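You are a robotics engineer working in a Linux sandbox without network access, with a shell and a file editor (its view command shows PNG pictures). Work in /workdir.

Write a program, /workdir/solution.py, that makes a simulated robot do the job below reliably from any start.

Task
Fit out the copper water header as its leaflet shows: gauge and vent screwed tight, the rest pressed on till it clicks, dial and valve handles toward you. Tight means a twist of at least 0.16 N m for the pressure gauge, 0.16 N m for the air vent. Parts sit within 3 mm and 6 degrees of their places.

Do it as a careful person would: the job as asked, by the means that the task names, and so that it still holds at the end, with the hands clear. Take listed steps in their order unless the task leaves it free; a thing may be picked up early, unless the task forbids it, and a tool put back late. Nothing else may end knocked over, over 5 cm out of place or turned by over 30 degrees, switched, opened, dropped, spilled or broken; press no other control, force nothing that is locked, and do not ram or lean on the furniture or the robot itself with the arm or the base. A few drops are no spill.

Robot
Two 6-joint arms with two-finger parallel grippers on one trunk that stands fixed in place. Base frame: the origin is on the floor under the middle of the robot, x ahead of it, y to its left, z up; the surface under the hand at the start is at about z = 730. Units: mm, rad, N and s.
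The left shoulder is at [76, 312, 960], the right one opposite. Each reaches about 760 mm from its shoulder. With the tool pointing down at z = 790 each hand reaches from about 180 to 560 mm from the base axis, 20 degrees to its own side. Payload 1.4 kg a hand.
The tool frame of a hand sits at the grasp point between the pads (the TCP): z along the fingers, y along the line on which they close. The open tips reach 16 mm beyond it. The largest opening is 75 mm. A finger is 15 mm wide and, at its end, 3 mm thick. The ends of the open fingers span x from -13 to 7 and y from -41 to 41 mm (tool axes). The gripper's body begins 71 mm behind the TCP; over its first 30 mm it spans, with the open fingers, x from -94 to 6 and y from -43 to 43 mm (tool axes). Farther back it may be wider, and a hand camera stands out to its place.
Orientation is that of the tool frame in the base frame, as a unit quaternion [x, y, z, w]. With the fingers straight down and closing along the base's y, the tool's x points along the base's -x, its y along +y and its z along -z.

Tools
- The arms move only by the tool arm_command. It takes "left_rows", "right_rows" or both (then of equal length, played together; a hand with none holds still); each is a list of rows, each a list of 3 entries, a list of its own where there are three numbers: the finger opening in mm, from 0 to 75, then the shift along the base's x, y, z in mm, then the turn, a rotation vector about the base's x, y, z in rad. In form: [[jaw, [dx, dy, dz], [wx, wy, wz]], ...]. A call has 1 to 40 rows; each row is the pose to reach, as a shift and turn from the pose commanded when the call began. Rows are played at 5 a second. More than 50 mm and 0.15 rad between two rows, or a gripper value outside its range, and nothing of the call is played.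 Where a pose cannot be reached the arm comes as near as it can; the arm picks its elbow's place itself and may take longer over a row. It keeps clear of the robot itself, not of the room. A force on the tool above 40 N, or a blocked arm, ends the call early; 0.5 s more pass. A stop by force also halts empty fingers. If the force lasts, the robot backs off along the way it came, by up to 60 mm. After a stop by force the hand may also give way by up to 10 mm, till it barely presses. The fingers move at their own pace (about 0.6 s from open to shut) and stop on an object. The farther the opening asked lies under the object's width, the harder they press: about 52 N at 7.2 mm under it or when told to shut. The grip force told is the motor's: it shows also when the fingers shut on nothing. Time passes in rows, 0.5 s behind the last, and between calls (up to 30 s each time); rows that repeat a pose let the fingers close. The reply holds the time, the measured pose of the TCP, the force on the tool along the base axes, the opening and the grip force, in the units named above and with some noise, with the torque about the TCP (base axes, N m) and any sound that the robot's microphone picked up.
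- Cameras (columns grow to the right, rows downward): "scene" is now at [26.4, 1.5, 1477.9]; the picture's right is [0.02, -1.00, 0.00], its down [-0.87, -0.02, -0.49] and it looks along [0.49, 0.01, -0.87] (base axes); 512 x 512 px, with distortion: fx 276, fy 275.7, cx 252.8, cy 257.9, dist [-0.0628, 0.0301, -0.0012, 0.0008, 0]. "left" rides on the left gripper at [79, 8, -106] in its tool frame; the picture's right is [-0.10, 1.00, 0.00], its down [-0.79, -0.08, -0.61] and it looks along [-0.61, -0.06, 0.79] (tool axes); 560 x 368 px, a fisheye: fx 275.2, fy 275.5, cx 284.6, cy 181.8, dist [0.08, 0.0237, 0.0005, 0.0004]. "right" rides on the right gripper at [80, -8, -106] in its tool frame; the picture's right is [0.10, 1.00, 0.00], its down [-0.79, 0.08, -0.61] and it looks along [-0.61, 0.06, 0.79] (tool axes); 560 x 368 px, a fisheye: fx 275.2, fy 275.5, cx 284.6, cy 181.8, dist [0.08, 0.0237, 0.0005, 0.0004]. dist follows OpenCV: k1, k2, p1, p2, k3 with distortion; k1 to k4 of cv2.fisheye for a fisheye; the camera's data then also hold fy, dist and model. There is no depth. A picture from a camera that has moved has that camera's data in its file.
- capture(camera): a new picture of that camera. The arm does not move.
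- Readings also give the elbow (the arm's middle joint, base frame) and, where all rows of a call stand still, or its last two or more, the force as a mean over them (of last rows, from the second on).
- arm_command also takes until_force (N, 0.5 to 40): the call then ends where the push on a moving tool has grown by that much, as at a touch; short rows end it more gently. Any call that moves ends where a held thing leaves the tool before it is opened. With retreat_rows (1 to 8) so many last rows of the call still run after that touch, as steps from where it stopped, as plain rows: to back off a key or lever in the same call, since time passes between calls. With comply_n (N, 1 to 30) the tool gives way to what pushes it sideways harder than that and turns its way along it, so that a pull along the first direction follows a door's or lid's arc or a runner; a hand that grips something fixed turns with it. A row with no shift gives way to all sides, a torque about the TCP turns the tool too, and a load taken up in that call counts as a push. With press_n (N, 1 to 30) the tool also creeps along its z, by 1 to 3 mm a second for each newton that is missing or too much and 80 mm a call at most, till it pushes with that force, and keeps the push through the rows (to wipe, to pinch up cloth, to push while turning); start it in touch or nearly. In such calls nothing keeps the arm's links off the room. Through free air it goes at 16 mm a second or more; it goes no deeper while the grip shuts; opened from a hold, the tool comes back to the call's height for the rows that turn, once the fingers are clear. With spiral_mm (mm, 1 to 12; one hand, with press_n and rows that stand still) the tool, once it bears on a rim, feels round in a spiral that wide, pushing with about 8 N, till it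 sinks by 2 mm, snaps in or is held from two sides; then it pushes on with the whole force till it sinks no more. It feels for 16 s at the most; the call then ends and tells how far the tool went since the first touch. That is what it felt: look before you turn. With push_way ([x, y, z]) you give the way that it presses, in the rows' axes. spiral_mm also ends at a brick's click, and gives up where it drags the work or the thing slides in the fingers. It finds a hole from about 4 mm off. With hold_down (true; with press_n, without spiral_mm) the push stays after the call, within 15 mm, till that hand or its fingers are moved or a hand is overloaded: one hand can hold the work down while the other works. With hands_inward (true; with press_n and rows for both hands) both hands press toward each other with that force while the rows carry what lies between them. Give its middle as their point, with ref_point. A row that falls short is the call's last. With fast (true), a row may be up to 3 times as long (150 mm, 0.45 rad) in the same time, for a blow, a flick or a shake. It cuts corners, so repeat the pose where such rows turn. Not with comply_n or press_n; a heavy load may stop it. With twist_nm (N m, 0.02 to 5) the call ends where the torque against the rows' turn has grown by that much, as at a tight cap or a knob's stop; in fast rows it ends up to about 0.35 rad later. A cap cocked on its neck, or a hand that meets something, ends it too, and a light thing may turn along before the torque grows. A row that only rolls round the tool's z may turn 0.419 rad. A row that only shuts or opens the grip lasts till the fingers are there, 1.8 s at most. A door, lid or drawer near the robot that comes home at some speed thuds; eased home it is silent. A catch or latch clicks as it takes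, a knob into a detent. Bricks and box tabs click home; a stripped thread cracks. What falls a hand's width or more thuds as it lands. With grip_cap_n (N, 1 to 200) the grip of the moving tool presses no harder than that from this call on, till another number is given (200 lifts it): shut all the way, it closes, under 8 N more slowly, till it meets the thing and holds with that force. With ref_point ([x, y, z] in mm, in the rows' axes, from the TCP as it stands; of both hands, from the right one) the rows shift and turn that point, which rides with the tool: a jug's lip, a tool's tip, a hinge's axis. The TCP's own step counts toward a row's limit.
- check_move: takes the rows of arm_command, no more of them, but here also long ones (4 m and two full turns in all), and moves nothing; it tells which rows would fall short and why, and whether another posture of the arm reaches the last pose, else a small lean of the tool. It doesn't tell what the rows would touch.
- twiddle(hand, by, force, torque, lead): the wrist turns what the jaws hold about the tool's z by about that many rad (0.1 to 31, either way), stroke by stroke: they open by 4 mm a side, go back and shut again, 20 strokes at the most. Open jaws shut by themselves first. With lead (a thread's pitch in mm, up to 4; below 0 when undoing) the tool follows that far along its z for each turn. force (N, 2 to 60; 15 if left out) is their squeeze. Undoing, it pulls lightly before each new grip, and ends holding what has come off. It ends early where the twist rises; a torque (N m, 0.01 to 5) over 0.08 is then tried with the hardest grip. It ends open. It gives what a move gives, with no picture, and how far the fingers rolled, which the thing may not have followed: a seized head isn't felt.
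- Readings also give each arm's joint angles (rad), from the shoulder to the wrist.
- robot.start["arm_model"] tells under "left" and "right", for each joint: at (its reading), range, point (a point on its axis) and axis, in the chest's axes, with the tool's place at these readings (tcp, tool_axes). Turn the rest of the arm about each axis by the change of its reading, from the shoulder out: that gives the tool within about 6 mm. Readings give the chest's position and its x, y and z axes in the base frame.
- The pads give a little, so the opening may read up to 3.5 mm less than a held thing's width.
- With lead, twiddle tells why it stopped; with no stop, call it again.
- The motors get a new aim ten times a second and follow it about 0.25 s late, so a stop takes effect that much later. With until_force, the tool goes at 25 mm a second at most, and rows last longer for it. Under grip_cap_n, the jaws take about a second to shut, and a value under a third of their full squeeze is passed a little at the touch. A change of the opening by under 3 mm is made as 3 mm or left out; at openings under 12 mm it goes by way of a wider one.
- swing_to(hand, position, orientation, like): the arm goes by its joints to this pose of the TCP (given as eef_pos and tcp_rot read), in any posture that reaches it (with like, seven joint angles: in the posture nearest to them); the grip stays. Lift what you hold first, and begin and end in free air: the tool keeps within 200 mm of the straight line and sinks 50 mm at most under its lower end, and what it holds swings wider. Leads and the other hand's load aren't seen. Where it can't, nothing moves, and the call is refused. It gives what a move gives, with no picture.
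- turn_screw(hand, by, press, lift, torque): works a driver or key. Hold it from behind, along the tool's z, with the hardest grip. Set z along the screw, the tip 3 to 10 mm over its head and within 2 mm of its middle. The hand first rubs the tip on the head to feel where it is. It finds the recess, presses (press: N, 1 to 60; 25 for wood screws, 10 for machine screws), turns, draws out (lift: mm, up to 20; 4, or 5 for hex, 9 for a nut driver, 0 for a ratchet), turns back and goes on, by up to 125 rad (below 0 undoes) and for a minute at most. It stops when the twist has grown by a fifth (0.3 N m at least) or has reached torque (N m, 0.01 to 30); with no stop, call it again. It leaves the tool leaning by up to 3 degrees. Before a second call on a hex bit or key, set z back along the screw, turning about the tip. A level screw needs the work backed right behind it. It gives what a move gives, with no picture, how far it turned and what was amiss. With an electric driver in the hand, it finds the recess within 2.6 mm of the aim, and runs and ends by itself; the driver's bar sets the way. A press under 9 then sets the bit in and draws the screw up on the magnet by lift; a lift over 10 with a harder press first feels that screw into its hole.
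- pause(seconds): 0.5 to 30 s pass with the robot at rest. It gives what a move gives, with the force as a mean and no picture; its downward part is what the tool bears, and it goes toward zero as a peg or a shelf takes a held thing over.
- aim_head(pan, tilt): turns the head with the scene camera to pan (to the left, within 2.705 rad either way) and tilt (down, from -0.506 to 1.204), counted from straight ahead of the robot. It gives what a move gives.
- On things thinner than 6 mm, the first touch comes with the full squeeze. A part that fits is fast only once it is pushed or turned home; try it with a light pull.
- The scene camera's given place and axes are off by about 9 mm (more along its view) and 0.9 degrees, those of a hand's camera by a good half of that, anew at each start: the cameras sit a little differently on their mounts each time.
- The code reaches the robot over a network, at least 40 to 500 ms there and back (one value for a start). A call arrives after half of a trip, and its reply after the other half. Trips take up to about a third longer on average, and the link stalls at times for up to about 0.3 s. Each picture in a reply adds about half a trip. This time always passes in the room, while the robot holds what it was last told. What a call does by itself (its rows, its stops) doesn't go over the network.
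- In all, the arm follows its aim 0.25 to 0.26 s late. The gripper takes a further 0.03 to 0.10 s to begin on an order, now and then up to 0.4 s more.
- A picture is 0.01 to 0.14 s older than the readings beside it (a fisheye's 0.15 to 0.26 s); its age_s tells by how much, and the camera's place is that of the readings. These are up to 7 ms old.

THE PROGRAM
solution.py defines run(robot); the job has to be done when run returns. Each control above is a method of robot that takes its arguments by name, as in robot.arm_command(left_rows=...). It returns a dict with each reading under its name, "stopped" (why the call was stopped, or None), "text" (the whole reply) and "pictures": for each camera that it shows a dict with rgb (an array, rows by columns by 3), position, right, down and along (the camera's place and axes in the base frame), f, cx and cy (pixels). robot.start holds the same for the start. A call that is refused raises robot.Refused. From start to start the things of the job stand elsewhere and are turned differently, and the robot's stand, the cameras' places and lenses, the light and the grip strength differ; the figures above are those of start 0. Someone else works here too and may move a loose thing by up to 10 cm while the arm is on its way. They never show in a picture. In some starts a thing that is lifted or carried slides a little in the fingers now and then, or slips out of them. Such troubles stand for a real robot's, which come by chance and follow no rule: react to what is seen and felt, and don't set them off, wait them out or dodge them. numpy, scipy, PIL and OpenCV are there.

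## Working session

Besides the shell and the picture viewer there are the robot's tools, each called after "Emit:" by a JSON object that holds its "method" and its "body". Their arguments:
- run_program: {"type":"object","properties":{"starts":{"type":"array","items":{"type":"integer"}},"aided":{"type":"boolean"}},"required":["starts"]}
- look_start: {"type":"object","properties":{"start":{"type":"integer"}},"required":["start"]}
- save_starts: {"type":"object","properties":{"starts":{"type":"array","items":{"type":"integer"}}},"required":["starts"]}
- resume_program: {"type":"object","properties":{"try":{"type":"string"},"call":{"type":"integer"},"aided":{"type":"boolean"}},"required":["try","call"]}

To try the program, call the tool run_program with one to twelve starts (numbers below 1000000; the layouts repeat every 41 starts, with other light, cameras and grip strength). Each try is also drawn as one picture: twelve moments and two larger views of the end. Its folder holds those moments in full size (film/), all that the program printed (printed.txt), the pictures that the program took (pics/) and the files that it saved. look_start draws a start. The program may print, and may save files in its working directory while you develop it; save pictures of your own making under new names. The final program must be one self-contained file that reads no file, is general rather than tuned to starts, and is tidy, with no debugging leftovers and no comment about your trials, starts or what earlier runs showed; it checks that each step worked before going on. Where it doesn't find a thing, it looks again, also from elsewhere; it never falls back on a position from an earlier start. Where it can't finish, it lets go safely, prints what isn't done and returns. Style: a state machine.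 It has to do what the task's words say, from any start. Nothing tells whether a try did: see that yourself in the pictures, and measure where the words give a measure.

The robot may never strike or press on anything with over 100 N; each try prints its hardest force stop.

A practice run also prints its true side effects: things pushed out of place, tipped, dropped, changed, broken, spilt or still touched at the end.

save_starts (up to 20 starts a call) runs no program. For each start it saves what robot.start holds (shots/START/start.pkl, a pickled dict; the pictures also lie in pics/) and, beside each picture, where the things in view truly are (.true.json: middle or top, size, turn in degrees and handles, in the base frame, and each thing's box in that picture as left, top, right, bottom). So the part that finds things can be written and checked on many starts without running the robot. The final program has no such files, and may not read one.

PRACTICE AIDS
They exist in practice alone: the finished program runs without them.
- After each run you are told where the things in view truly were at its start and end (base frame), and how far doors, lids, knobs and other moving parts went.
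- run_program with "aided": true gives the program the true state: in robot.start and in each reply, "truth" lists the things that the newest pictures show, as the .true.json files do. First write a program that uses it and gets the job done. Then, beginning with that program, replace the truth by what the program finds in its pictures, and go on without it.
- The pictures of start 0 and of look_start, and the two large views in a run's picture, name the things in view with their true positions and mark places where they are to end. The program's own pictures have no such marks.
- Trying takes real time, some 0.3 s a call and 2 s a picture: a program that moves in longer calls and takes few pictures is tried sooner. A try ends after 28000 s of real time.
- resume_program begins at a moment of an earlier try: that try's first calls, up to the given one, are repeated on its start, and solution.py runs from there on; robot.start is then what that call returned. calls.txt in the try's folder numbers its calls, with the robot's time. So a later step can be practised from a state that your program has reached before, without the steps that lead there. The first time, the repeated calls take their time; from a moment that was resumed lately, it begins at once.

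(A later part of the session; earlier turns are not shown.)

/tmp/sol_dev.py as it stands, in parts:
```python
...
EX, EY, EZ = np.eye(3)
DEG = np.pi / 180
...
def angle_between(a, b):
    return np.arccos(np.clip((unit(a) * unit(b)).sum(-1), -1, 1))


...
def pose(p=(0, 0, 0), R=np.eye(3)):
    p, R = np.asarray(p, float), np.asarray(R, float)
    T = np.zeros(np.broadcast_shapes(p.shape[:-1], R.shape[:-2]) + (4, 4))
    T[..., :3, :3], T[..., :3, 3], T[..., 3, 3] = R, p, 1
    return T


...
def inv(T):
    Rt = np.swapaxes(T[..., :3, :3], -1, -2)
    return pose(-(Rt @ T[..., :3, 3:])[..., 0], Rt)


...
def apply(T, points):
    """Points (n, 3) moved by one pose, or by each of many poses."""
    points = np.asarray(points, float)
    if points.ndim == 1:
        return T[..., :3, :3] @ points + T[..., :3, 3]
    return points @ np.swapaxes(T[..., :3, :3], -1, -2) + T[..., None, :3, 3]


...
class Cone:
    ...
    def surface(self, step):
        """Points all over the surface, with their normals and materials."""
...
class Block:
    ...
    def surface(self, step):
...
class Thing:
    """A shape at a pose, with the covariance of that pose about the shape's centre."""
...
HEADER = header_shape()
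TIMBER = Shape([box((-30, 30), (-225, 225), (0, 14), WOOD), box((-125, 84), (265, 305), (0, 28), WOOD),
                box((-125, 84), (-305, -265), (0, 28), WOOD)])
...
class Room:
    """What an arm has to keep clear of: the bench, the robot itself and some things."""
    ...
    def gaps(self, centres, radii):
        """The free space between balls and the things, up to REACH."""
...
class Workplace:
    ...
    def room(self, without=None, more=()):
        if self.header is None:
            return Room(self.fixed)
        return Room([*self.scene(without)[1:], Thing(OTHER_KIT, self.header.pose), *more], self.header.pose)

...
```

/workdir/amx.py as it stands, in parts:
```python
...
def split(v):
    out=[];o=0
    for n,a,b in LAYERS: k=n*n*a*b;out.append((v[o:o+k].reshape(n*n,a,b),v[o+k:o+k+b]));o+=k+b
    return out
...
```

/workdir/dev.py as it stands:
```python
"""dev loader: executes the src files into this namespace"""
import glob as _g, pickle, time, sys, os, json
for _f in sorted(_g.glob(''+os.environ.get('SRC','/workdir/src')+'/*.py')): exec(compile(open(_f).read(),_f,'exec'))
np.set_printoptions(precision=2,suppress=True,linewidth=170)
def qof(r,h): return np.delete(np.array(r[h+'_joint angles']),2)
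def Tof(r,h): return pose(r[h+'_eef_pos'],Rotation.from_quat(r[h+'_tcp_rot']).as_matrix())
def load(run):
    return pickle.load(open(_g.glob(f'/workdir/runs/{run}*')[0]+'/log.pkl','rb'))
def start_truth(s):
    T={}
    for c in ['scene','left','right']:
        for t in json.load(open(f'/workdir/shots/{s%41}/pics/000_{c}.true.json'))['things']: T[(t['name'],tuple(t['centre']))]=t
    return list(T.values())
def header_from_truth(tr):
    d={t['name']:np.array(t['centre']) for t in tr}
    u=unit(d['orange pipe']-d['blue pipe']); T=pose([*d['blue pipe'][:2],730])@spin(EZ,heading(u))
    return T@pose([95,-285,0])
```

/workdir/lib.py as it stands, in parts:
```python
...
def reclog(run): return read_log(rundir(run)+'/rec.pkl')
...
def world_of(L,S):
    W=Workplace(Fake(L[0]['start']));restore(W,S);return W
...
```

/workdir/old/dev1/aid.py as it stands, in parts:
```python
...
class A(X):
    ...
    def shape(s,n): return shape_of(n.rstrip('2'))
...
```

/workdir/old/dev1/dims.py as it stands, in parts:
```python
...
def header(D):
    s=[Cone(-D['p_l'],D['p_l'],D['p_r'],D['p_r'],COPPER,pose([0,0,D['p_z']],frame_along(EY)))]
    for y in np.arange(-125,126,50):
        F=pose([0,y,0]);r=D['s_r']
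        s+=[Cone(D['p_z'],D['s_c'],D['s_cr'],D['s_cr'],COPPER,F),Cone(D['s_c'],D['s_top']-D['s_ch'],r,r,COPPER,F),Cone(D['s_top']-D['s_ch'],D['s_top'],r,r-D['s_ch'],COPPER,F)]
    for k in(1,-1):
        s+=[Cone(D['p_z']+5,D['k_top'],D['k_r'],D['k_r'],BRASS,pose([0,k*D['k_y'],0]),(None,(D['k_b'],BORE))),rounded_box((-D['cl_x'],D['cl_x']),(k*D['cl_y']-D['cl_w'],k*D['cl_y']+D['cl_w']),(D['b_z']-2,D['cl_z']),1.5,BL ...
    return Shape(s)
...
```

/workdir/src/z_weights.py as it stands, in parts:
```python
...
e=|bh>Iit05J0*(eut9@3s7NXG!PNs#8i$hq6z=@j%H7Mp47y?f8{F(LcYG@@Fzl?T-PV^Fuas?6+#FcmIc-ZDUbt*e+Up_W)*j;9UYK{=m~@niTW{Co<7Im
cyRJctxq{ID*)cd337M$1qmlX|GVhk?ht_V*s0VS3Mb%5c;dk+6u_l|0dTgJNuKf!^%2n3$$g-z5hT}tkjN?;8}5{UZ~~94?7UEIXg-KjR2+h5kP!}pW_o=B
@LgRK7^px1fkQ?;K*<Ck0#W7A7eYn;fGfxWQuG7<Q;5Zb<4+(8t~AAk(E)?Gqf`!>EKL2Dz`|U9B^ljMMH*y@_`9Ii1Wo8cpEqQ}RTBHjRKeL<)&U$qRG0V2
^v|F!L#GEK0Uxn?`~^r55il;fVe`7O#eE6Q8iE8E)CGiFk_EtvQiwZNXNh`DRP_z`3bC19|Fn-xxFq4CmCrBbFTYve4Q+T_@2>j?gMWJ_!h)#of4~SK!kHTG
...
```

```bash
cd /workdir && sed -n 60,280p src/g_kinematics.py
```

```text
def lag(side, q, point, force, moment=(0, 0, 0)):
    """How far the joints are pushed off their aims by a force (N) and a moment (N m) at a point of the tool."""
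    slopes = difference(forward(side, q + 1e-5 * np.eye(6)), forward(side, q), point) / 1e-5
    return slopes @ np.concatenate([force, 1000 * np.asarray(moment)]) / STIFFNESS


def tool_axes(azimuth, tilt, roll=0.0):
    """The fingers lean by tilt from straight down toward azimuth; with no roll the camera is underneath."""
    down = pose(R=np.diag([-1.0, 1, -1]))
    return spin(EZ, azimuth) @ spin(EY, -np.asarray(tilt)) @ down @ spin(EZ, roll)


class Arm:
    """An arm's true geometry, learnt from its camera: a Kalman filter over what the readings leave out.

    The errors are the shoulder's shift and turn, lasting joint offsets, and the joints' play."""

    LASTING = np.concatenate([[12, 12, 3], np.array([0.4, 0.6, 1.2, 0.5, 1.0, 1.2, 1.5, 1.3, 3.0]) * DEG])
    PLAY = np.array([0.16, 0.12, 0.2, 0.25, 0.2, 0.2]) * DEG

    def __init__(self, side):
        self.side = side
        self.error, self.spread = np.zeros(18), np.diag(np.concatenate([self.LASTING, self.PLAY]) ** 2)

    def _base(self, error):
        return nudge(error[:3], error[3:6], shoulder(self.side))

    def frames(self, q, error=None):
        error = self.error if error is None else error
        return links(self.side, q + error[6:12] + error[12:], self._base(error))

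    def tool(self, q):
        return self.frames(q)[-1]

    def solve(self, T):
        """The joint readings at which the tool truly has these poses, and their room to the limits."""
        return inverse(self.side, inv(self._base(self.error)) @ T, self.error[6:12] + self.error[12:])

    def moved(self, way):
        """The play is partly forgotten when the joints have gone so far."""
        keep = np.concatenate([np.ones(12), np.full(6, max(1 - 20 * way, 0.8) * np.exp(-way / 0.4))])
        self.error = self.error * keep
        self.spread = self.spread * np.outer(keep, keep)
        self.spread[12:, 12:] += np.diag(self.PLAY ** 2 * (1 - keep[12:] ** 2))

    def slope(self, q):
        """How the tool shifts and turns with each error."""
        T = self.tool(q)
        return np.stack([difference(self.frames(q, self.error + 1e-4 * e)[-1], T, T[:3, 3]) / 1e-4
                         for e in np.eye(18)], 1)

    def doubt(self, q):
        J = self.slope(q)
        return J @ self.spread @ J.T

    def learn(self, q, seen, spread):
        """Take in that the tool is at seen, with this spread; no picture is trusted beyond its own flaws."""
        J, T = self.slope(q), self.tool(q)
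        doubt = J @ self.spread @ J.T
        news = np.linalg.inv(spread) - np.linalg.inv(doubt)
        news = news @ np.linalg.inv(np.eye(6) + spread_of(0.5, 0.2 * DEG) @ news)
        gain = self.spread @ J.T @ np.linalg.inv(doubt)
        self.error = self.error + gain @ difference(seen, T, T[:3, 3])
        self.spread = self.spread - gain @ (doubt - np.linalg.inv(np.linalg.inv(doubt) + news)) @ gain.T


# A finger, level by level along the tool's z: its thickness, and how far back it reaches along x.
FINGER_Z = np.array([-59.2, -47.2, -39.2, -31.2, -21.2, -12.2, 2.8, 8.8, 12.8, 14.8])
FINGER_THICK = np.array([24.2, 22.7, 19.1, 15.8, 11.5, 7.7, 4.8, 3.7, 3.0, 2.4])
FINGER_BACK = np.array([-62.0, -51.6, -43.5, -35.8, -30.5, -24.6, -14.9, -9.5, -5.9, -3.9])
FINGER_FRONT, FINGER_TIP = 7.3, 15.5


@lru_cache(8)
def finger_shape(opening):
    """Both fingers, in the tool's frame."""
    levels = [[[FINGER_FRONT, 0, z], [FINGER_FRONT, thick, z], [back, 0, z], [back, thick / 2, z]]
              for z, thick, back in zip(FINGER_Z, FINGER_THICK, FINGER_BACK)]
    return Shape([Block((np.array(a + b) + [0, opening / 2, 0]) * [1, s, 1], ROBOT)
                  for a, b in zip(levels, levels[1:]) for s in (1, -1)])


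@lru_cache(32)
def hand_balls(opening):
    """Balls (x, y, z in the tool's frame, and radius) that cover the hand."""
    balls = []
    for z, r in ((14, 1.4), (9, 1.9), (3, 2.4), (-5, 3), (-14, 4), (-25, 4), (-37, 5), (-52, 7)):
        back, thick = (np.interp(z, FINGER_Z, a) for a in (FINGER_BACK, FINGER_THICK))
        for share in np.linspace(0, 1, 2 + int((-back) / 18)):
            x, outer = back + r + share * (FINGER_FRONT - back - 2 * r), max(thick * (1 + share) / 2 - r, r)
            balls += [[x, s * (opening / 2 + outer), z, r] for s in (1, -1)]
    balls += [[x, s * (opening / 2 + 12), -64, 13] for x in (-84, -64, -44, -24, -5) for s in (1, -1)]
    balls += [[x, y, -80, 20] for x in (-78, -56, -34, -12) for y in (-26, 0, 26)]
    balls += [[-44, 0, z, 34] for z in (-110, -140, -175)]
    balls += [[x, 0, -124, 12] for x in (0, 20, 40, 60)] + [[85, y, -116, 20] for y in (-8, 8)]
    return np.array(balls, float)


LINK_BALLS = {1: np.array([[0, 0, z, 52] for z in (130, 200, 264)], float),
              2: np.array([[x, 0, 55, 48] for x in (0, 60, 120, 180, 245)], float),
              3: np.array([[35, 0, 0, 42], [66, 0, 50, 46], [66, 0, 72, 46]], float)}


def body_gap(side, q, opening):
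    """How far the hand stays outside the zone that the robot keeps free round its plate, arm bases and upper arm."""
    frames, balls = links(side, q), hand_balls(round(opening))
    balls = balls[(balls[:, 3] > 10) | (np.arange(len(balls)) % 4 < 2)]
    p, r = apply(frames[-1], balls[:, :3]), balls[:, 3] - 10 * (balls[:, 0] > 10)
    plate = np.hypot(np.maximum(np.maximum(p[..., 0] - 178, np.abs(p[..., 1]) - 450), 0),
                     np.maximum(np.abs(p[..., 2] - 828) - 38, 0))
    bases = np.hypot(np.maximum(np.hypot(p[..., 0] - 60, np.abs(p[..., 1]) - 300) - 75, 0),
                     np.maximum(p[..., 2] - 1000, 0) * (p[..., 1] * SIGN[side] > 0))
    p = apply(inv(frames[1]), p)
    upper = np.linalg.norm(p - EZ * np.clip(p[..., 2:], 0, UPPER_ARM), axis=-1) - 60
    return (np.minimum(np.minimum(plate, bases), upper) - r).min(-1)


class Room:
    """What an arm has to keep clear of: the bench, the robot itself and some things."""

    REACH = 30.0

    def __init__(self, things, bench=None):
        self.solids, self.bench = [], bench
        for thing in things:
            for solid in thing.shape.solids:
                points = solid.corners if isinstance(solid, Block) else solid.outline(EX * 1e4, 6)[0]
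                points = apply(thing.pose, points)
                self.solids.append((solid, inv(thing.pose).astype(np.float32), points.min(0), points.max(0)))

    def gaps(self, centres, radii):
        """The free space between balls and the things, up to REACH."""
        points = centres.reshape(-1, 3).astype(np.float32)
        r = np.broadcast_to(radii, centres.shape[:-1]).ravel().astype(np.float32)
        gap = np.full(len(r), self.REACH, np.float32)
        x, y, z = np.ascontiguousarray(points.T)
        bottom, wide = z - r - self.REACH, r + self.REACH
        for solid, back, low, high in self.solids:
            near = np.flatnonzero(bottom < high[2])
            for c, lo, hi in ((y, low[1], high[1]), (x, low[0], high[0])):
                near = near[np.abs(c[near] - np.float32((lo + hi) / 2)) < np.float32((hi - lo) / 2) + wide[near]]
            if len(near):
                gap[near] = np.minimum(gap[near], solid.distance(apply(back, points[near])) - r[near])
        return gap.reshape(centres.shape[:-1])

    def clearance(self, arm, q, opening, load=np.empty((0, 4))):
        """The least gap between the room and the arm in postures q; load: balls that the hand carries.

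        Bulky parts are known less well and count as nearer; the fingertips may come close to the bench."""
        frames = arm.frames(q)
        balls = [(frames[-1], np.vstack([hand_balls(round(opening)), load]))]
        balls += [(frames[i], b) for i, b in LINK_BALLS.items()]
        centres = np.concatenate([apply(T, b[:, :3]) for T, b in balls], -2)
        radii = np.concatenate([b[:, 3] for _, b in balls])
        above = centres[..., 2] - BENCH_Z - radii
        above = above + 4 * ((radii < 2.5) & (above > 1.5))
        gap = (np.minimum(self.gaps(centres, radii), above) - np.where(radii > 10, 3, 0)).min(-1)
        if len(load) and self.bench is not None:
            gap = np.minimum(gap, self.inset(frames[-1][..., :3, 3]) + 15)
        body = body_gap(arm.side, q, opening)
        return np.minimum(gap, body + np.clip(3 * body, 0, 10))

    def inset(self, points):
        """How far inside the bench's edges the points lie."""
        p = apply(inv(self.bench), points)[..., :2]
        return np.minimum(p - BENCH_LOW, BENCH_HIGH - p).min(-1)


def between(side, q0, q1, spacing):
    """Postures from q0 (left out) to q1 such that the hand goes about spacing mm from one to the next."""
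    T = forward(side, np.linspace(q0, q1, 9))
    way = np.linalg.norm(np.diff(T[:, :3, 3], axis=0), axis=1).max()
    swing = np.linalg.norm(rotvec_of(inv(T[:-1]) @ T[1:]), axis=1).max()
    return np.linspace(q0, q1, 2 + int(8 * max(way, 310 * swing) / spacing))[1:]


def plan_path(arm, room, q0, q1, opening, load=np.empty((0, 4)), margin=18.0):
    """Postures to pass from q0 to q1, or None.  Near its ends the path may be as tight as they are."""
    ends = np.array([q0, q1])
    tight, places = room.clearance(arm, ends, opening, load), arm.tool(ends)

    def free(a, b):
        qs = between(arm.side, a, b, 18)
        T = arm.tool(qs)[:, None]
        away = np.linalg.norm(T[..., :3, 3] - places[:, :3, 3], axis=-1)
        away = away + 60 * np.linalg.norm(rotvec_of(inv(places) @ T), axis=-1)
        need = np.minimum((tight - 2 + 0.15 * away).min(1), margin)
        return (room.clearance(arm, qs, opening, load) >= need).all()

    if free(q0, q1):
        return [q1]
    rng = np.random.default_rng(1)
    lifted = [arm.solve(raised(places, up) @ pose([0, 0, -back]))
              for up, back in ((50, 0), (0, 60), (60, 50), (120, 0), (100, 100), (0, 140), (180, 60))]
    near = np.vstack([q[ok > 0.02] for q, ok in lifted])
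    share = rng.random((500, 1))
    wide = q0 * share + q1 * (1 - share) + rng.normal(size=(500, 6)) * [0.25, 0.35, 0.35, 0.35, 0.25, 0.3]
    wide[:, 1] -= 0.25
    back, ok = arm.solve(arm.tool(wide))
    vias = np.vstack([near, wide[(ok > 0.04) & (np.abs(back - wide).max(1) < 0.01)]])
    vias = vias[room.clearance(arm, vias, opening, load) > margin]
    weight = np.array([2.0, 2.0, 1.6, 1.0, 0.8, 0.6])

    def length(a, b):
        return np.linalg.norm((a - b) * weight, axis=-1)

    starts, goals = [], []
    for via in vias[np.argsort(length(vias, q0) + length(vias, q1))][:90]:
        leaves, arrives = free(q0, via), free(via, q1)
        if leaves and arrives:
            return [via, q1]
        pairs = [(via, b) for b in goals[:4]] if leaves else [(a, via) for a in starts[:4]] if arrives else []
        for a, b in pairs:
            if free(a, b):
                return [a, b, q1]
        starts += [via] * bool(leaves)
        goals += [via] * bool(arrives)
    return None
```

```bash
cd /workdir && cat lib.py; cat t/mc.py; cat py
```

```text
"""dev helpers"""
from dev import *
from PIL import Image
MOUNT0={h:pose([79.5,8*s,-106],Rotation.from_matrix(np.array([[-0.096*s,-0.787,-0.609],[0.9953,-0.076*s,-0.059*s],[0,-0.612,0.791]])).as_matrix()) for h,s in SIGN.items()}
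MS=pickle.load(open('/workdir/fing.pkl','rb'))[1]
LF=pickle.load(open('/workdir/leaf.pkl','rb'))
def leaf(st,H): x0,a=LF[st%41];return H@pose([x0-6,0,0])@spin(EZ,a*DEG)@pose([97,0,0])
def hsv_shares(rgb):
    f=cv2.GaussianBlur(rgb,(0,0),0.7).astype(np.float32)/255
    hsv=cv2.cvtColor(f,cv2.COLOR_RGB2HSV);h,s,v=hsv[...,0],hsv[...,1],hsv[...,2]
    wood=(h>20)&(h<55)&(s>.15)&(s<.65)&(v>.35)
    m=np.median(f[wood],0) if wood.sum()>3000 else np.array([.7,.6,.42])
    g=np.array([.70,.60,.42])/m; f=np.clip(f*(g/g.mean()*g.mean()**.5).astype(np.float32),0,1)
    hsv=cv2.cvtColor(f,cv2.COLOR_RGB2HSV);h,s,v=hsv[...,0],hsv[...,1],hsv[...,2]
    S=np.zeros(rgb.shape[:2]+(MATERIALS,),np.float32)
    cu=(h>12)&(h<32)&(s>.52)&(v>.15); S[...,COPPER]=S[...,ORANGE]=cu
    S[...,BRASS]=(h>=35)&(h<55)&(s>.74)&(v>.25)
    S[...,RED]=((h<=12)|(h>340))&(s>.5)&(v>.15); S[...,BLUE]=(h>195)&(h<245)&(s>.45)&(v>.2)
    dark=(v<.3)&(s<.45)|(v<.12); S[...,BLACK]=dark*.7; S[...,BORE]=(v<.3)*.7;S[...,ROBOT]=dark*.3
    S[...,WHITE]=S[...,PAPER]=S[...,DIAL]=(s<.2)&(v>.45)
    S[...,WOOD]=wood
    return cv2.GaussianBlur(S,(0,0),0.6)
class Cam(View):
    def __init__(s,p,T,spread=None,pivot=(0,0,0)): s.lens=Lens(p);s.pose=T;s.spread=spread;s.pivot=pivot;s.riders=[]
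class RawView(Cam):
    def __init__(s,p,*a): super().__init__(p,*a); s.rgb=p['rgb'].astype(np.float32); s.mask=None; s.last=np.zeros(0),np.zeros(0)
    def edges(self,pixels,normals,labels,reach):
        if not len(pixels): return np.zeros(0),np.zeros(0)
        st=np.arange(-reach-2,reach+2.01,.25); line=pixels[:,None]+normals[:,None]*st[:,None]; tang=normals[:,::-1]*[1,-1]
        c=sum(cv2.remap(self.rgb,*(line+tang[:,None]*k).astype(np.float32).transpose(2,0,1).copy(),cv2.INTER_CUBIC,borderMode=cv2.BORDER_REPLICATE) for k in(-.7,0,.7))/3
        n=len(st); d=c[:,n//2+6:n//2+11].mean(1)-c[:,n//2-10:n//2-5].mean(1)
        pr=(c*unit(d)[:,None]).sum(-1); g=(pr[:,6:]-pr[:,:-6])[:,5:-5]; s2=st[8:-8]
        b=np.clip(np.argmax(g*np.exp(-.5*(s2/(1.5*reach))**2),1),1,len(s2)-2); r=np.arange(len(b))
        a0,a1,a2=g[r,b-1],g[r,b],g[r,b+1]; den=a0-2*a1+a2
        off=s2[b]+.25*np.clip(.5*(a0-a2)/np.where(den<-1e-6,den,-1e9),-1,1)
        thick=(labels[:,1]==labels[:,2])&(labels[:,3]==labels[:,4])
        w=np.clip((a1-8)/25,0,1)*(b>1)*(b<len(s2)-2)*thick
        if self.mask is not None: q=pixels.astype(int); w=w*(self.mask[q[:,1],q[:,0]]==0)
        self.last=off,w
        return off,w
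COL=dict(red=RED,blue=BLUE,white=WHITE,orange=ORANGE)
@lru_cache(None)
def shape_of(n):
    w=n.split()
    return valve_shape(COL[w[0]]) if w[1]=='valve' else pipe_shape(COL[w[0]]) if w[1]=='pipe' else dict(cap=cap_shape,vent=vent_shape,gauge=gauge_shape)[w[1]]()
def is_part(t): return t['name'].split()[-1] in('valve','pipe','cap','vent','gauge')
def part_poses(t):
    """the poses that fit a truth entry (yaw = heading of its local x)"""
    k=t['name'].split()[-1]; c=np.array(t['centre']); sz=np.array(t['size'])
    mid=[0,-5,32] if k=='valve' else [0,0,sz[2]/2]
    Fix=spin(EZ,-np.pi/2)   # my x (handle, dial) = its -y
    out=[]
    if t['tilt']==0: Rs=[spin(EZ,t['yaw']*DEG)]
    else:
        Rs=[]; zr=t['foot_top_z'][1]-t['foot_top_z'][0]
        ro=np.arange(0,360,1.)*DEG; R=spin(EY,t['tilt']*DEG)@spin(EZ,ro)
        ext=np.abs(R[:,2,:3])@sz; e=np.abs(ext-zr)
        for i in range(360):
            if e[i]<1.6 and e[i]<=e[i-1] and e[i]<e[(i+1)%360]: Rs.append(spin(EZ,t['yaw']*DEG-heading(R[i,:3,0]))@R[i])
    return [pose(c)@R@pose(-np.array(mid))@Fix for R in Rs]
def montage(ims,cols,name='a',rot=True):
    ims=[i[::-1,::-1] if rot and i.shape[0]!=i.shape[1] else i for i in ims]
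    w=max(i.shape[1] for i in ims);h=max(i.shape[0] for i in ims);M=np.zeros((h*((len(ims)+cols-1)//cols),w*cols,3),np.uint8)
    for k,i in enumerate(ims): M[k//cols*h:k//cols*h+i.shape[0],k%cols*w:k%cols*w+i.shape[1]]=i
    Image.fromarray(M).save(f'/workdir/v/{name}.png')
def overlay(rgb,view,scene,s=2,things=None,col=(0,255,0)):
    im=cv2.resize(rgb,None,fx=s,fy=s,interpolation=cv2.INTER_CUBIC)
    px=view.contour(scene,things or scene)[2]
    q=np.rint((px+.5)*s-.5).astype(int); im[q[:,1],q[:,0]]=col; im[q[:,1],q[:,0]+1]=col
    return im
PAL=np.array([[90,90,90],[190,160,110],[200,220,200],[120,0,160],[200,90,30],[230,200,0],[10,10,10],[255,0,0],[0,60,255],[255,255,255],[0,130,0]],np.float32)
def paint(S): return np.clip(S[...,:11].astype(np.float32)@PAL/255,0,255).astype(np.uint8)
exec(open('/workdir/rec.py').read())
class Fake:
    Refused=RuntimeError
    def __init__(s,start): s.start=start
    def capture(s,camera): return {'pictures':{camera:s.p}}
    def aim_head(s,**k): pass
def rundir(run): return sorted(glob.glob(f'/workdir/runs/{run}*'))[0] if not os.path.isdir(f'/workdir/runs/{run}') else f'/workdir/runs/{run}'
import glob
def reclog(run): return read_log(rundir(run)+'/rec.pkl')
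def pic_of(e):
    p=dict(next(iter(e['reply']['pictures'].values())));p['rgb']=cv2.imdecode(p['rgb'],1);return p
def looks(L):
    """list of dict(n,p,side,before,after,view)"""
    out=[]
    for e in L:
        if e.get('call')=='capture': out.append(dict(n=e['n'],e=e,side=e['args']['camera'],before=e['before'],after=None,view=None))
        elif 'view' in e and out: out[-1].update(after=e['world'],view=e['view'])
    return out
def world_of(L,S):
    W=Workplace(Fake(L[0]['start']));restore(W,S);return W
def cam_of(W,k,p=None):
    p=p or pic_of(k['e'])
    if k['side']=='scene': return Cam(p,stated_pose(p))
    h=W.hands[k['side']];v=Cam(p,k['view']);v.riders=[Thing(finger_shape(round(h.width,1)),h.fingers.pose)]
    return v
"""mc.py N kinds : can a dropped part be picked?"""
from lib import *
rng=np.random.default_rng(int(os.environ.get('SEED',0)));start=pickle.load(open('/workdir/shots/0/start.pkl','rb'));HS=[header_from_truth(start_truth(s)) for s in range(41)]
def case(kind):
    st=rng.integers(41);J=Job(Fake(start));W=J.world;H=HS[st]
    W.header,W.leaflet=Thing(HEADER,H,FIRM),Thing(LEAFLET,leaf(st,H));W.fixed+=[W.header,Thing(TIMBER,H),W.leaflet]
    ps=[p for p in W.parts if p.kind.name==kind];part=ps[rng.integers(len(ps))]
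    for p in W.parts[:W.parts.index(part)]: p.pose=W.place(p);p.fitted=p.seated=p.fast=True
    for p,T in zip([p for p in W.parts if p.kind.name=='pipe'],RACK_HOLES[[3,1,0,2]]):
        if p.pose is None and p is not part: p.pose=H@T
    room=W.room();k=part.kind
    while True:
        rest=k.rests[rng.integers(1,min(len(k.rests),3 if kind in('valve','gauge') else 2))];xy=[rng.uniform(-200,170),rng.uniform(-260,260)]
        T=H@pose([*xy,0])@spin(EZ,rng.uniform(0,7))@rest
        if room.gaps(apply(T,k.shape.surface(4)[0]),0.).min()>0: break
    part.pose=T;return st,J,part,np.array(xy),room
if __name__=='__main__':
  for kind in sys.argv[2:]:
    out=[]
    for i in range(int(sys.argv[1])):
        st,J,part,xy,room=case(kind);c=next((c for play,skew in [(PLAY,0)]+SHIFTS if np.isfinite(c:=min(v.min() for v in J.picks(part,J.world.room() if skew else room,play,skew)[0].values()))),np.inf)
        far=min(np.linalg.norm((part.centre-shoulder(s))[:2]) for s in SIGN);out.append([*xy,far,c,room.gaps(apply(part.pose,part.shape.surface(4)[0]),0.).min(),st])
    out=np.array(out);bad=~np.isfinite(out[:,3]);front=out[:,0]<0
    print(kind,'front bad %d/%d behind bad %d/%d'%(bad[front].sum(),front.sum(),bad[~front].sum(),(~front).sum()))
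    if 'V' in os.environ: print(' '.join('(%d,%d r%d g%d)'%(o[0],o[1],o[2],o[4]) for o in out[bad]))
#!/bin/bash
export OMP_NUM_THREADS=1 OPENBLAS_NUM_THREADS=1 PYTHONPATH=/workdir:$PYTHONPATH
exec python "$@"
```

```bash
cd /workdir && cat src/b_shapes.py; cat t/sim.py
```

```text
# --------------------------------------------------------------------------
# Shapes: every thing is a union of cones and convex blocks, each of one material.
# --------------------------------------------------------------------------

OTHER, WOOD, PAPER, ROBOT, COPPER, BRASS, BLACK, RED, BLUE, WHITE, BORE = range(11)
ORANGE, DIAL, MATERIALS = COPPER, WHITE, 11  # Look-alikes count as one material.


class Cone:
    """A cut cone from z0 to z1 of its frame; its ends may show a disc of another material."""

    def __init__(self, z0, z1, r0, r1, material, frame=np.eye(4), ends=(None, None)):
        self.frame = frame @ pose([0, 0, z0])
        self.back = inv(self.frame)
        self.h, self.r0, self.r1, self.material, self.ends = z1 - z0, r0, r1, material, ends
        self.centre = apply(self.frame, [0, 0, self.h / 2])
        self.radius = np.hypot(self.h / 2, max(r0, r1))

    def cast(self, eye, rays):
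        e, d = apply(self.back, eye), rays @ self.frame[:3, :3]
        k = (self.r1 - self.r0) / self.h
        re = self.r0 + k * e[2]
        a = d[:, 0] ** 2 + d[:, 1] ** 2 - (k * d[:, 2]) ** 2
        b = e[0] * d[:, 0] + e[1] * d[:, 1] - re * k * d[:, 2]
        disc = b * b - a * (e[0] ** 2 + e[1] ** 2 - re * re)
        t = (-b - np.sqrt(np.maximum(disc, 0))) / np.where(np.abs(a) < 1e-9, 1e-9, a)
        z = e[2] + t * d[:, 2]
        depth = np.where((disc > 0) & (t > 0) & (z >= 0) & (z <= self.h), t, np.inf)
        material = np.full(len(rays), self.material)
        if not 0 <= e[2] <= self.h:
            z, r, end = (0, self.r0, self.ends[0]) if e[2] < 0 else (self.h, self.r1, self.ends[1])
            t = (z - e[2]) / np.where(np.abs(d[:, 2]) < 1e-9, 1e-9, d[:, 2])
            rho = np.hypot(e[0] + t * d[:, 0], e[1] + t * d[:, 1])
            hit = (t > 0) & (rho <= r)
            depth[hit] = t[hit]
            if end:
                material[hit & (rho < end[0])] = end[1]
        return depth, material

    def outline(self, eye, step):
        """Points on the rims and flanks as seen from eye, with their tangents."""
        e, points, tangents = apply(self.back, eye), [], []
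        rims = [(0, self.r0), (self.h, self.r1)]
        rims += [(z, end[0]) for z, end in zip((0, self.h), self.ends) if end]
        for z, r in rims:
            a = np.linspace(0, 2 * np.pi, max(8, int(2 * np.pi * r / step)), endpoint=False)
            points.append(np.stack([r * np.cos(a), r * np.sin(a), 0 * a + z], 1))
            tangents.append(np.stack([-np.sin(a), np.cos(a), 0 * a], 1))
        k = (self.r1 - self.r0) / self.h
        c = (self.r0 + k * e[2]) / (np.hypot(e[0], e[1]) + 1e-9)
        if abs(c) < 1:
            n = max(1, int(self.h / step))
            z = (np.arange(n) + 0.5) * self.h / n
            for a in heading(e) + np.arccos(c) * np.array([1, -1]):
                r = self.r0 + k * z
                points.append(np.stack([r * np.cos(a), r * np.sin(a), z], 1))
                tangents.append(np.tile(unit(np.array([k * np.cos(a), k * np.sin(a), 1])), (n, 1)))
        return apply(self.frame, np.vstack(points)), np.vstack(tangents) @ self.frame[:3, :3].T

    def distance(self, points):
        p = points @ self.back[:3, :3].T.astype(points.dtype) + self.back[:3, 3].astype(points.dtype)
        a = np.hypot(p[..., 0], p[..., 1]) - max(self.r0, self.r1)
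        b = np.abs(p[..., 2] - self.h / 2) - self.h / 2
        return np.hypot(np.maximum(a, 0), np.maximum(b, 0)) + np.minimum(np.maximum(a, b), 0)

    def surface(self, step):
        """Points all over the surface, with their normals and materials."""
        points, normals, materials = [], [], []
        n = max(1, round(self.h / step))
        rings = [(z, self.r0 + (self.r1 - self.r0) * z / self.h, 0, None) for z in (np.arange(n) + 0.5) * self.h / n]
        for z, r, side, end in ((0, self.r0, -1, self.ends[0]), (self.h, self.r1, 1, self.ends[1])):
            rings += [(z, rho, side, end) for rho in np.arange(r - step / 3, 0, -step)]
        for z, r, side, end in rings:
            a = np.linspace(0, 2 * np.pi, max(3, round(2 * np.pi * r / step)), endpoint=False) + z
            out = np.stack([np.cos(a), np.sin(a), 0 * a], 1)
            points.append(out * r + z * EZ)
            normals.append(0 * out + side * EZ if side else out)
            materials += [end[1] if end and r < end[0] else self.material] * len(a)
        return apply(self.frame, np.vstack(points)), np.vstack(normals) @ self.frame[:3, :3].T, np.array(materials)


class Block:
    """The convex hull of some corners."""

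    def __init__(self, corners, material):
        self.corners, self.material = np.asarray(corners, float), material
        hull = ConvexHull(self.corners)
        self.faces = self.corners[hull.simplices], hull.equations[:, :3]
        self.planes = np.unique(hull.equations.round(6), axis=0)
        self.edges = [[self.corners[v] for v in face if v in hull.simplices[j]]
                      for i, face in enumerate(hull.simplices) for j in hull.neighbors[i]
                      if j > i and hull.equations[i, :3] @ hull.equations[j, :3] < 0.9999]
        self.centre = (self.corners.min(0) + self.corners.max(0)) / 2
        self.radius = np.linalg.norm(self.corners - self.centre, axis=1).max()

    def cast(self, eye, rays):
        slope = rays @ self.planes[:, :3].T
        t = -(self.planes[:, :3] @ eye + self.planes[:, 3]) / np.where(np.abs(slope) < 1e-9, 1e-9, slope)
        near = np.where(slope <= -1e-9, t, -np.inf).max(1)
        far = np.where(slope > -1e-9, t, np.inf).min(1)
        return np.where((near < far) & (near > 0), near, np.inf), np.full(len(rays), self.material)

    def outline(self, eye, step):
        points, tangents = [], []
        for a, b in self.edges:
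            n = max(1, int(np.linalg.norm(b - a) / step))
            points.append(a + (b - a) * ((np.arange(n) + 0.5) / n)[:, None])
            tangents.append(np.tile(unit(b - a), (n, 1)))
        return np.vstack(points), np.vstack(tangents)

    def distance(self, points):
        planes = self.planes.astype(points.dtype)
        return (points @ planes[:, :3].T + planes[:, 3]).max(-1)

    def surface(self, step):
        points, normals, rng = [], [], np.random.default_rng(0)
        for (a, b, c), normal in zip(*self.faces):
            n = max(1, round(np.linalg.norm(np.cross(b - a, c - a)) / 2 / step ** 2))
            points.append(rng.dirichlet([1, 1, 1], n) @ np.array([a, b, c]))
            normals.append(np.tile(normal, (n, 1)))
        points = np.vstack(points)
        return points, np.vstack(normals), np.full(len(points), self.material)


def box(x, y, z, material):
    return Block(np.stack(grid(x, y, z), 1), material)


def rounded_box(x, y, z, r, material):
    """A box whose edges are cut back by r."""
    inner = [(lo + r, hi - r) for lo, hi in (x, y, z)]
    return Block(np.vstack([np.stack(grid(*inner[:i], side, *inner[i + 1:]), 1)
                            for i, side in enumerate((x, y, z))]), material)


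def hexagon(z0, z1, flats, material):
    a, z = grid(np.arange(6) * 60 * DEG, (z0, z1))
    r = flats / np.sqrt(3)
    return Block(np.stack([r * np.cos(a), r * np.sin(a), z], 1), material)


class Shape:
    """A rigid union of cones and blocks."""

    def __init__(self, solids):
        self.solids = solids
        self.centres = np.array([s.centre for s in solids])
        self.radii = np.array([s.radius for s in solids])
        self.centre = (self.centres.min(0) + self.centres.max(0)) / 2
        self.radius = (np.linalg.norm(self.centres - self.centre, axis=1) + self.radii).max()
        self._surfaces = {}

    def distance(self, points):
        return np.min([s.distance(points) for s in self.solids], 0)

    def surface(self, step):
        """Points on the outside, about step apart, with their normals and materials."""
        if step not in self._surfaces:
            p, n, m = (np.concatenate(a) for a in zip(*(s.surface(step) for s in self.solids)))
            outside = self.distance(p + 1.5 * n) > 0
            self._surfaces[step] = p[outside], n[outside], m[outside]
        return self._surfaces[step]

    def outline(self, eye, step):
        return tuple(np.vstack(a) for a in zip(*(s.outline(eye, step) for s in self.solids)))


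class Thing:
    """A shape at a pose, with the covariance of that pose about the shape's centre."""

    def __init__(self, shape, T, spread=None):
        self.shape, self.pose, self.spread = shape, T, spread

    @property
    def centre(self):
        return apply(self.pose, self.shape.centre)


def cast(scene, eye, rays):
    """Depth, material and index of the first of the scene's things that each ray meets."""
    depth = np.full(len(rays), np.inf)
    material, index = np.full(len(rays), -1), np.full(len(rays), -1)

    def pointing_at(centre, radius, e, d):
        reach = (centre - e) @ (centre - e) - radius ** 2
        return np.flatnonzero(d @ (centre - e) > np.sqrt(reach)) if reach > 0 else np.arange(len(d))

    for i, thing in enumerate(scene):
        some = pointing_at(thing.centre, thing.shape.radius, eye, rays)
        if not len(some):
            continue
        e, d = apply(inv(thing.pose), eye), rays[some] @ thing.pose[:3, :3]
        for solid in thing.shape.solids:
            few = pointing_at(solid.centre, solid.radius, e, d)
            if len(few):
                t, m = solid.cast(e, d[few])
                nearer = t < depth[some[few]]
                at = some[few[nearer]]
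                depth[at], material[at], index[at] = t[nearer], m[nearer], i
    return depth, material, index
"""kinematic dry run: sim.py 'starts' flip [v]"""
from lib import *
VERB=len(sys.argv)>3
def true_pose(t,flip):
    k=t['name'].split()[-1];P=part_poses(t)
    if t['tilt']==0: return P[0]
    c=np.array(t['centre']);kd=kind_of(k)
    if k=='valve':
        T=min(P,key=lambda T:abs(T[2,0]+.38));return T@pose([0,0,64])@spin(EX,np.pi) if flip else T
    if t['tilt']==90: return pose([*c[:2],730])@spin(EZ,heading(P[-1][:3,2])+np.pi*flip)@kd.rests[1]
    def worst(T):
        p=apply(T,kd.shape.surface(4)[0]);return -abs(np.minimum(ROOM.gaps(p,0.),p[:,2]-730).min())
    return max(P,key=worst)
class Sim:
    Refused=RuntimeError
    def __init__(s,st):
        s.start=pickle.load(open(f'/workdir/shots/{st}/start.pkl','rb'));s.T={h:forward(h,qof(s.start,h)) for h in SIGN};s.w={h:75. for h in SIGN};s.n=0;s.rows=0;s.low=99;s.q={}
    def arm_command(s,**k):
        side='left' if 'left_rows' in k else 'right';rows=k[side+'_rows'];s.n+=1;s.rows+=len(rows);T0=s.T[side];J=s.J;hand=J.world.hands[side]
        R=np.array([r[1]+r[2] for r in rows]);Ts=nudge(R[:,:3],R[:,3:],T0[:3,3])@T0
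        d=np.array([difference(b,a,a[:3,3]) for a,b in zip([T0,*Ts],Ts)]);assert np.linalg.norm(d[:,:3],axis=1).max()<50 and np.linalg.norm(d[:,3:],axis=1).max()<.15
        q,ok=inverse(side,Ts)
        if ok.min()<-.01: print('   UNREACHABLE',s.state,ok.min())
        if body_gap(side,q,rows[0][0]).min()<-1: print('   BODY',s.state,body_gap(side,q,rows[0][0]).min())
        if J.world.header and s.state not in('PRESS',):
            g=J.world.room(J.part if s.state=='SCREW' else None).clearance(hand.arm,q,s.w[side] if hand.part else max(rows[0][0],1) if rows[0][0] else s.w[side]).min()
            if g<-1 and rows[0][0]>0: print('   GAP %.1f'%g,s.state,J.part.name,sys._getframe(3).f_code.co_name)
        s.T[side]=T=Ts[-1];r={'stopped':None};jaw=rows[0][0];s.w[side]=jaw if jaw>0 else (J.width-1 if s.state!='SCREW' else 30);mz=0
        fz=0
        if s.state=='PUT_DOWN' and hand.part: up=max(0,J.goal[2,3]-(T@inv(hand.grasp))[2,3]);T=raised(T,up);fz=4*(up>0)
        if s.state=='SET_ON' and hand.part: up=max(0,J.goal[2,3]+6*J.part.kind.threaded-(T@inv(hand.grasp))[2,3]);T=raised(T,up);fz=7.1*(up>0)
        if s.state=='SCREW' and J.part.turned>8*np.pi-2.6*DEG and jaw==0: mz=.6
        qq=inverse(side,T)[0]
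        r.update({side+'_joint angles':np.insert(qq,2,0),side+'_eef_pos':T[:3,3],side+'_grip_width':s.w[side],side+'_force':[0,0,fz],side+'_moment':[0,0,mz]});return r
class V: eye=np.zeros(3);sure=1
def look(W,hand,target=None,strained=False):
    W.robot.pics+=1
    if hand.part: hand.part.pose=hand.tool@inv(hand.grasp);hand.sure=1
    return V
def press(h,*a): h.relax();return True
Hand.press=press
Workplace.look=look;Job.inspect=lambda J:State.FINISH
def seek(J): print('   SEEK',J.part.name);J.part.searches=9;return State.CHOOSE
Job.seek=seek
for st in eval(sys.argv[1]):
    tr=start_truth(st);H=header_from_truth(tr);R=Sim(st);R.pics=0;J=R.J=Job(R);W=J.world;t0=time.time();R.state='ORIENT'
    W.take(None)
    W.header,W.leaflet=Thing(HEADER,H,FIRM),Thing(LEAFLET,leaf(st,H));W.fixed+=[W.header,Thing(TIMBER,H),W.leaflet];ROOM=W.room()
    for t in tr:
        if is_part(t):
            p=[p for p in W.parts if t['name'] in p.name and p.pose is None][0];p.pose=true_pose(t,int(sys.argv[2]));p.spread=spread_of(1,DEG)
    nv=len(W.sweep());state=State.CHOOSE;msg='';last=None
    while state is not State.DONE:
        R.state=state.name;t1=time.time();new=J.step(state)
        if VERB: print(state.name,J.part.name,'%.1fs'%(time.time()-t1))
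        if new is State.PICK:
            if J.part is not last: msg+=' '+J.part.name[0]+J.part.name.split()[-1][0]+':';last=J.part
            msg+=J.plan[0][0].upper()+'e'*J.route.errand+'m'*(not J.plain)+'s'*bool(J.plan[2]<jaw_for(J.width))+'k'*bool(J.plan[3])
        if new is State.PUT_DOWN: msg+='^' if J.goal[2,2]>.99 else '_' if abs(J.goal[2,2])<.01 else '?'
        if new is State.SET_ON: msg+='%d'%(angle_between(J.hand.grasp[:3,2],-EZ)/DEG)
        state=new
    print(st,msg,'| views',nv,'calls',R.n,'pics',R.pics,'%.0fs'%(time.time()-t0),flush=True)
```

```bash
cd /workdir && cat > t/fall.py <<'E'
"""fall.py RUN... : where slipped parts came to rest"""
from lib import *
for run in sys.argv[1:]:
    try: L=reclog(run)
    except Exception as e: continue
    st=int(run.split('start')[1]);H=header_from_truth(start_truth(st));room=Room([Thing(HEADER,H),Thing(TIMBER,H)])
    marks=[(i,e) for i,e in enumerate(L) if 'mark' in e]
    for (i,m),(j,nx) in zip(marks,marks[1:]):
        if nx['mark']!='RECOVER' or m['job']['part'] is None: continue
        W=world_of(L,nx['world']);p=W.parts[m['job']['part'][1]]
        if p.pose is not None or m['mark'] not in('PICK','CARRY','SET_ON','PUT_DOWN'): continue
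        rs=[e for e in L[i:j] if e.get('call')=='arm_command']
        if not rs: continue
        r=rs[-1]['reply'];side='left' if 'left_rows' in rs[-1]['args'] else 'right'
        if r[side+'_grip_width']>6: continue
        q=next((world_of(L,e['world']).parts[m['job']['part'][1]] for k,e in marks if k>j and e['mark']=='PICK' and e['job']['part']==m['job']['part']),None)
        a=apply(inv(W.header.pose),np.array(r[side+'_eef_pos']))
        if q is None or q.pose is None: print(run,rs[-1]['n'],m['mark'],p.name,'at',a.round(),'NONE');continue
        b=apply(inv(W.header.pose),q.centre);g=room.gaps(apply(H@inv(W.header.pose)@q.pose,q.shape.surface(3)[0]),0.).min()
        print(run,rs[-1]['n'],m['mark'],p.name,'at',a.round(),'->',b.round(),'way %d'%np.linalg.norm((a-b)[:2]),'tilt %d'%(angle_between(q.pose[:3,2],EZ)/DEG),'gap %d'%g)
E
./py t/fall.py $(ls runs | grep -E '^0(4[5-9]|61)') 2>&1 | cut -c1-200; cat rec.py | head -70
```

```text
045_start126 307 CARRY air vent at [-77. 178.  83.] -> [-72. 231.  16.] way 53 tilt 90 gap 0
045_start149 606 PICK white valve at [-166. -119.   82.] -> [-170. -118.   27.] way 3 tilt 0 gap 30
048_start265 629 PICK red valve at [-185.  238.   52.] -> [-175.  212.    9.] way 27 tilt 90 gap 30
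049_start247 229 PUT_DOWN pressure gauge at [-131.  192.   70.] -> [-86. 175.  10.] way 47 tilt 90 gap 19
049_start247 250 PICK pressure gauge at [-79. 187.  49.] -> [-84. 174.  11.] way 14 tilt 90 gap 18
049_start267 185 CARRY air vent at [-148.  123.   80.] -> [-121.  104.   16.] way 32 tilt 90 gap 30
049_start276 380 CARRY air vent at [-141. -154.   65.] -> [-171. -161.   16.] way 30 tilt 90 gap 30
049_start279 687 CARRY blue valve at [-73.  81. 114.] -> [-122.   31.    9.] way 70 tilt 90 gap 30
049_start279 782 CARRY red valve at [-66. 143. 100.] -> [-90. 108.   9.] way 42 tilt 90 gap 30
049_start281 943 CARRY orange pipe at [ 96. 163. 203.] -> [104. 139.   8.] way 24 tilt 90 gap 30
049_start282 573 PICK blue valve at [-170.  -26.   57.] -> [-171.  -69.    9.] way 42 tilt 90 gap 30
049_start283 398 PICK inner stop cap at [-191. -183.   56.] -> [-174. -179.   14.] way 17 tilt 0 gap 30
049_start283 411 PICK inner stop cap at [-185. -182.   56.] -> [-174. -179.   14.] way 11 tilt 0 gap 30
061_start289 517 PICK white valve at [-109.  -99.   49.] -> [-94. -75.   9.] way 28 tilt 89 gap 30
061_start291 245 CARRY air vent at [ -49. -197.  129.] NONE
061_start293 368 CARRY outer stop cap at [-42. -61. 131.] -> [-117. -238.   13.] way 192 tilt 90 gap 8
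061_start293 673 CARRY red valve at [-105.  123.   94.] -> [-44. 100.  15.] way 65 tilt 90 gap 0
061_start301 547 PICK blue valve at [-134.  109.   53.] -> [-162.   96.    9.] way 30 tilt 89 gap 30
061_start302 443 CARRY orange valve at [ -46. -124.  173.] -> [ -69. -161.   16.] way 42 tilt 90 gap 4
061_start302 648 CARRY orange valve at [-112. -155.   59.] -> [-110. -155.    9.] way 2 tilt 90 gap 30
061_start305 489 CARRY white valve at [-163.  138.   53.] -> [-191.   78.    9.] way 66 tilt 89 gap 30
061_start307 34 CARRY pressure gauge at [  76. -204.  119.] -> [  84. -207.   11.] way 8 tilt 89 gap 13
061_start307 48 CARRY pressure gauge at [   6. -254.   86.] -> [  34. -241.   15.] way 30 tilt 68 gap 0
061_start307 546 CARRY white valve at [-95. -17.  93.] -> [-95.  61.   9.] way 78 tilt 90 gap 24
061_start310 247 PICK air vent at [-125.  131.   65.] -> [-103.  118.   16.] way 25 tilt 90 gap 30


# ======== dev only ========
import pickle, os, time, sys, traceback
np.set_printoptions(precision=2, suppress=True, linewidth=170)
def snapshot(W):
    return dict(parts=[{k:list(v) if isinstance(v,list) else v for k,v in p.__dict__.items() if k not in ('shape','kind','base')} for p in W.parts],
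                hands={s:dict(arm=(h.arm.error.copy(),h.arm.spread.copy()),fingers=(h.fingers.pose,h.fingers.spread),part=h.part and W.parts.index(h.part),
                              rest={k:v for k,v in h.__dict__.items() if k not in('robot','arm','fingers','part')}) for s,h in W.hands.items()},
                side=W.hand.side,header=W.header and W.header.pose, leaflet=W.leaflet and W.leaflet.pose)
def restore(W,S):
    for p,d in zip(W.parts,S['parts']): p.__dict__.update(d);p.goes=p.__dict__.pop('presses',p.goes)
    for s,h in W.hands.items():
        d=S['hands'][s];h.arm.error,h.arm.spread=(a.copy() for a in d['arm']);h.fingers.pose,h.fingers.spread=d['fingers'];h.part=None if d['part'] is None else W.parts[d['part']];h.__dict__.update(d['rest'])
    W.fixed=W.fixed[:1];W.hand=W.hands[S.get('side','left')]
    if S['header'] is not None:
        W.header,W.leaflet=Thing(HEADER,S['header'],FIRM),Thing(LEAFLET,S['leaflet']);W.fixed+=[W.header,Thing(TIMBER,S['header']),W.leaflet]
def job_state(J):
    def enc(v):
        if isinstance(v,Part): return ('PART',J.world.parts.index(v))
        if isinstance(v,Hand): return ('HAND',v.side)
        if isinstance(v,list): return [enc(a) for a in v]
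        if type(v).__name__=='State': return ('STATE',v.name)
        if isinstance(v,Route): return ('ROUTE',v.spots,v.errand)
        return v
    return {k:enc(v) for k,v in J.__dict__.items() if k not in('world','views')}
def job_restore(J,d):
    def dec(v):
        if isinstance(v,tuple) and v and isinstance(v[0],str) and v[0] in('PART','HAND','STATE'): return J.world.parts[v[1]] if v[0]=='PART' else J.world.hands[v[1]] if v[0]=='HAND' else State[v[1]]
        if isinstance(v,list): return [dec(a) for a in v]
        return v
    J.__dict__.update({k:dec(v) for k,v in d.items() if k!='hand'})
    if d.get('hand'): J.world.hand=dec(d['hand'])
    if isinstance(J.route,tuple): W=J.world;J.route=Route({s:h.arm for s,h in W.hands.items()},W.room(J.part),J.part.kind,W.place(J.part),*J.route[1:])
def read_log(path):
    out=[]
    with open(path,'rb') as f:
        while True:
            try: out.append(pickle.load(f))
            except Exception: return out
class Rec:
    def __init__(s,robot):
        s.r=robot;s.start=robot.start;s.Refused=robot.Refused;s.n=0;s.f=open('rec.pkl','wb');s.W=None;s.last=robot.start;s.t0=time.time();s.truth={};s.pics=0;s.label='ORIENT'
    def put(s,**k): pickle.dump(dict(n=s.n,**k),s.f);s.f.flush()
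    def __getattr__(s,name):
        def call(**k):
            before=snapshot(s.W) if name=='capture' and s.W else None
            r=getattr(s.r,name)(**k);s.n+=1;d=dict(r);d.pop('arm_model',None)
            if name=='capture':
                s.pics+=1;d['pictures']={c:dict(p,rgb=cv2.imencode('.png',p['rgb'])[1]) for c,p in r['pictures'].items()}
                s.truth=r.get('truth')
            else: s.last=r
            s.put(call=name,args=k,reply=d,before=before);return r
        return call
def mark(J,label,quiet=False):
    R=J.world.robot;R.put(mark=label,world=snapshot(J.world),job=job_state(J),times=(R.last.get('time_s',0),time.time()-R.t0,time.process_time(),R.pics))
    if not quiet: print('[%d] %s t=%.0f real=%.0f cpu=%.0f pics=%d'%(R.n,label,R.last.get('time_s',0),time.time()-R.t0,time.process_time(),R.pics),flush=True)
_look=Workplace.look
def _look_logged(W,hand,*a,**k):
    v=_look(W,hand,*a,**k)
    if isinstance(W.robot,Rec): W.robot.put(view=v.pose,side=hand.side,sure=v.sure,world=snapshot(W),caller=sys._getframe(1).f_code.co_name)
    return v
Workplace.look=_look_logged
def begin(robot,resume=None):
    """resume = (run, call) picks up the last mark made at that call"""
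    R=Rec(robot)
    if resume:
        resume=min(resume,key=lambda r:abs(float(open('/workdir/runs/%s/calls.txt'%r[0]).readlines()[r[1]-1].split()[1])-robot.start['time_s']));print('resume',resume,robot.start['time_s'])
        L=read_log('/workdir/runs/%s/rec.pkl'%resume[0]);m=[e for e in L if 'mark' in e and e['n']==resume[1]][0]
        first=L[0]['start'];R.start=first;J=Job(R);restore(J.world,m['world']);job_restore(J,m['job']);R.n=m['n'];R.label=m['mark']
```

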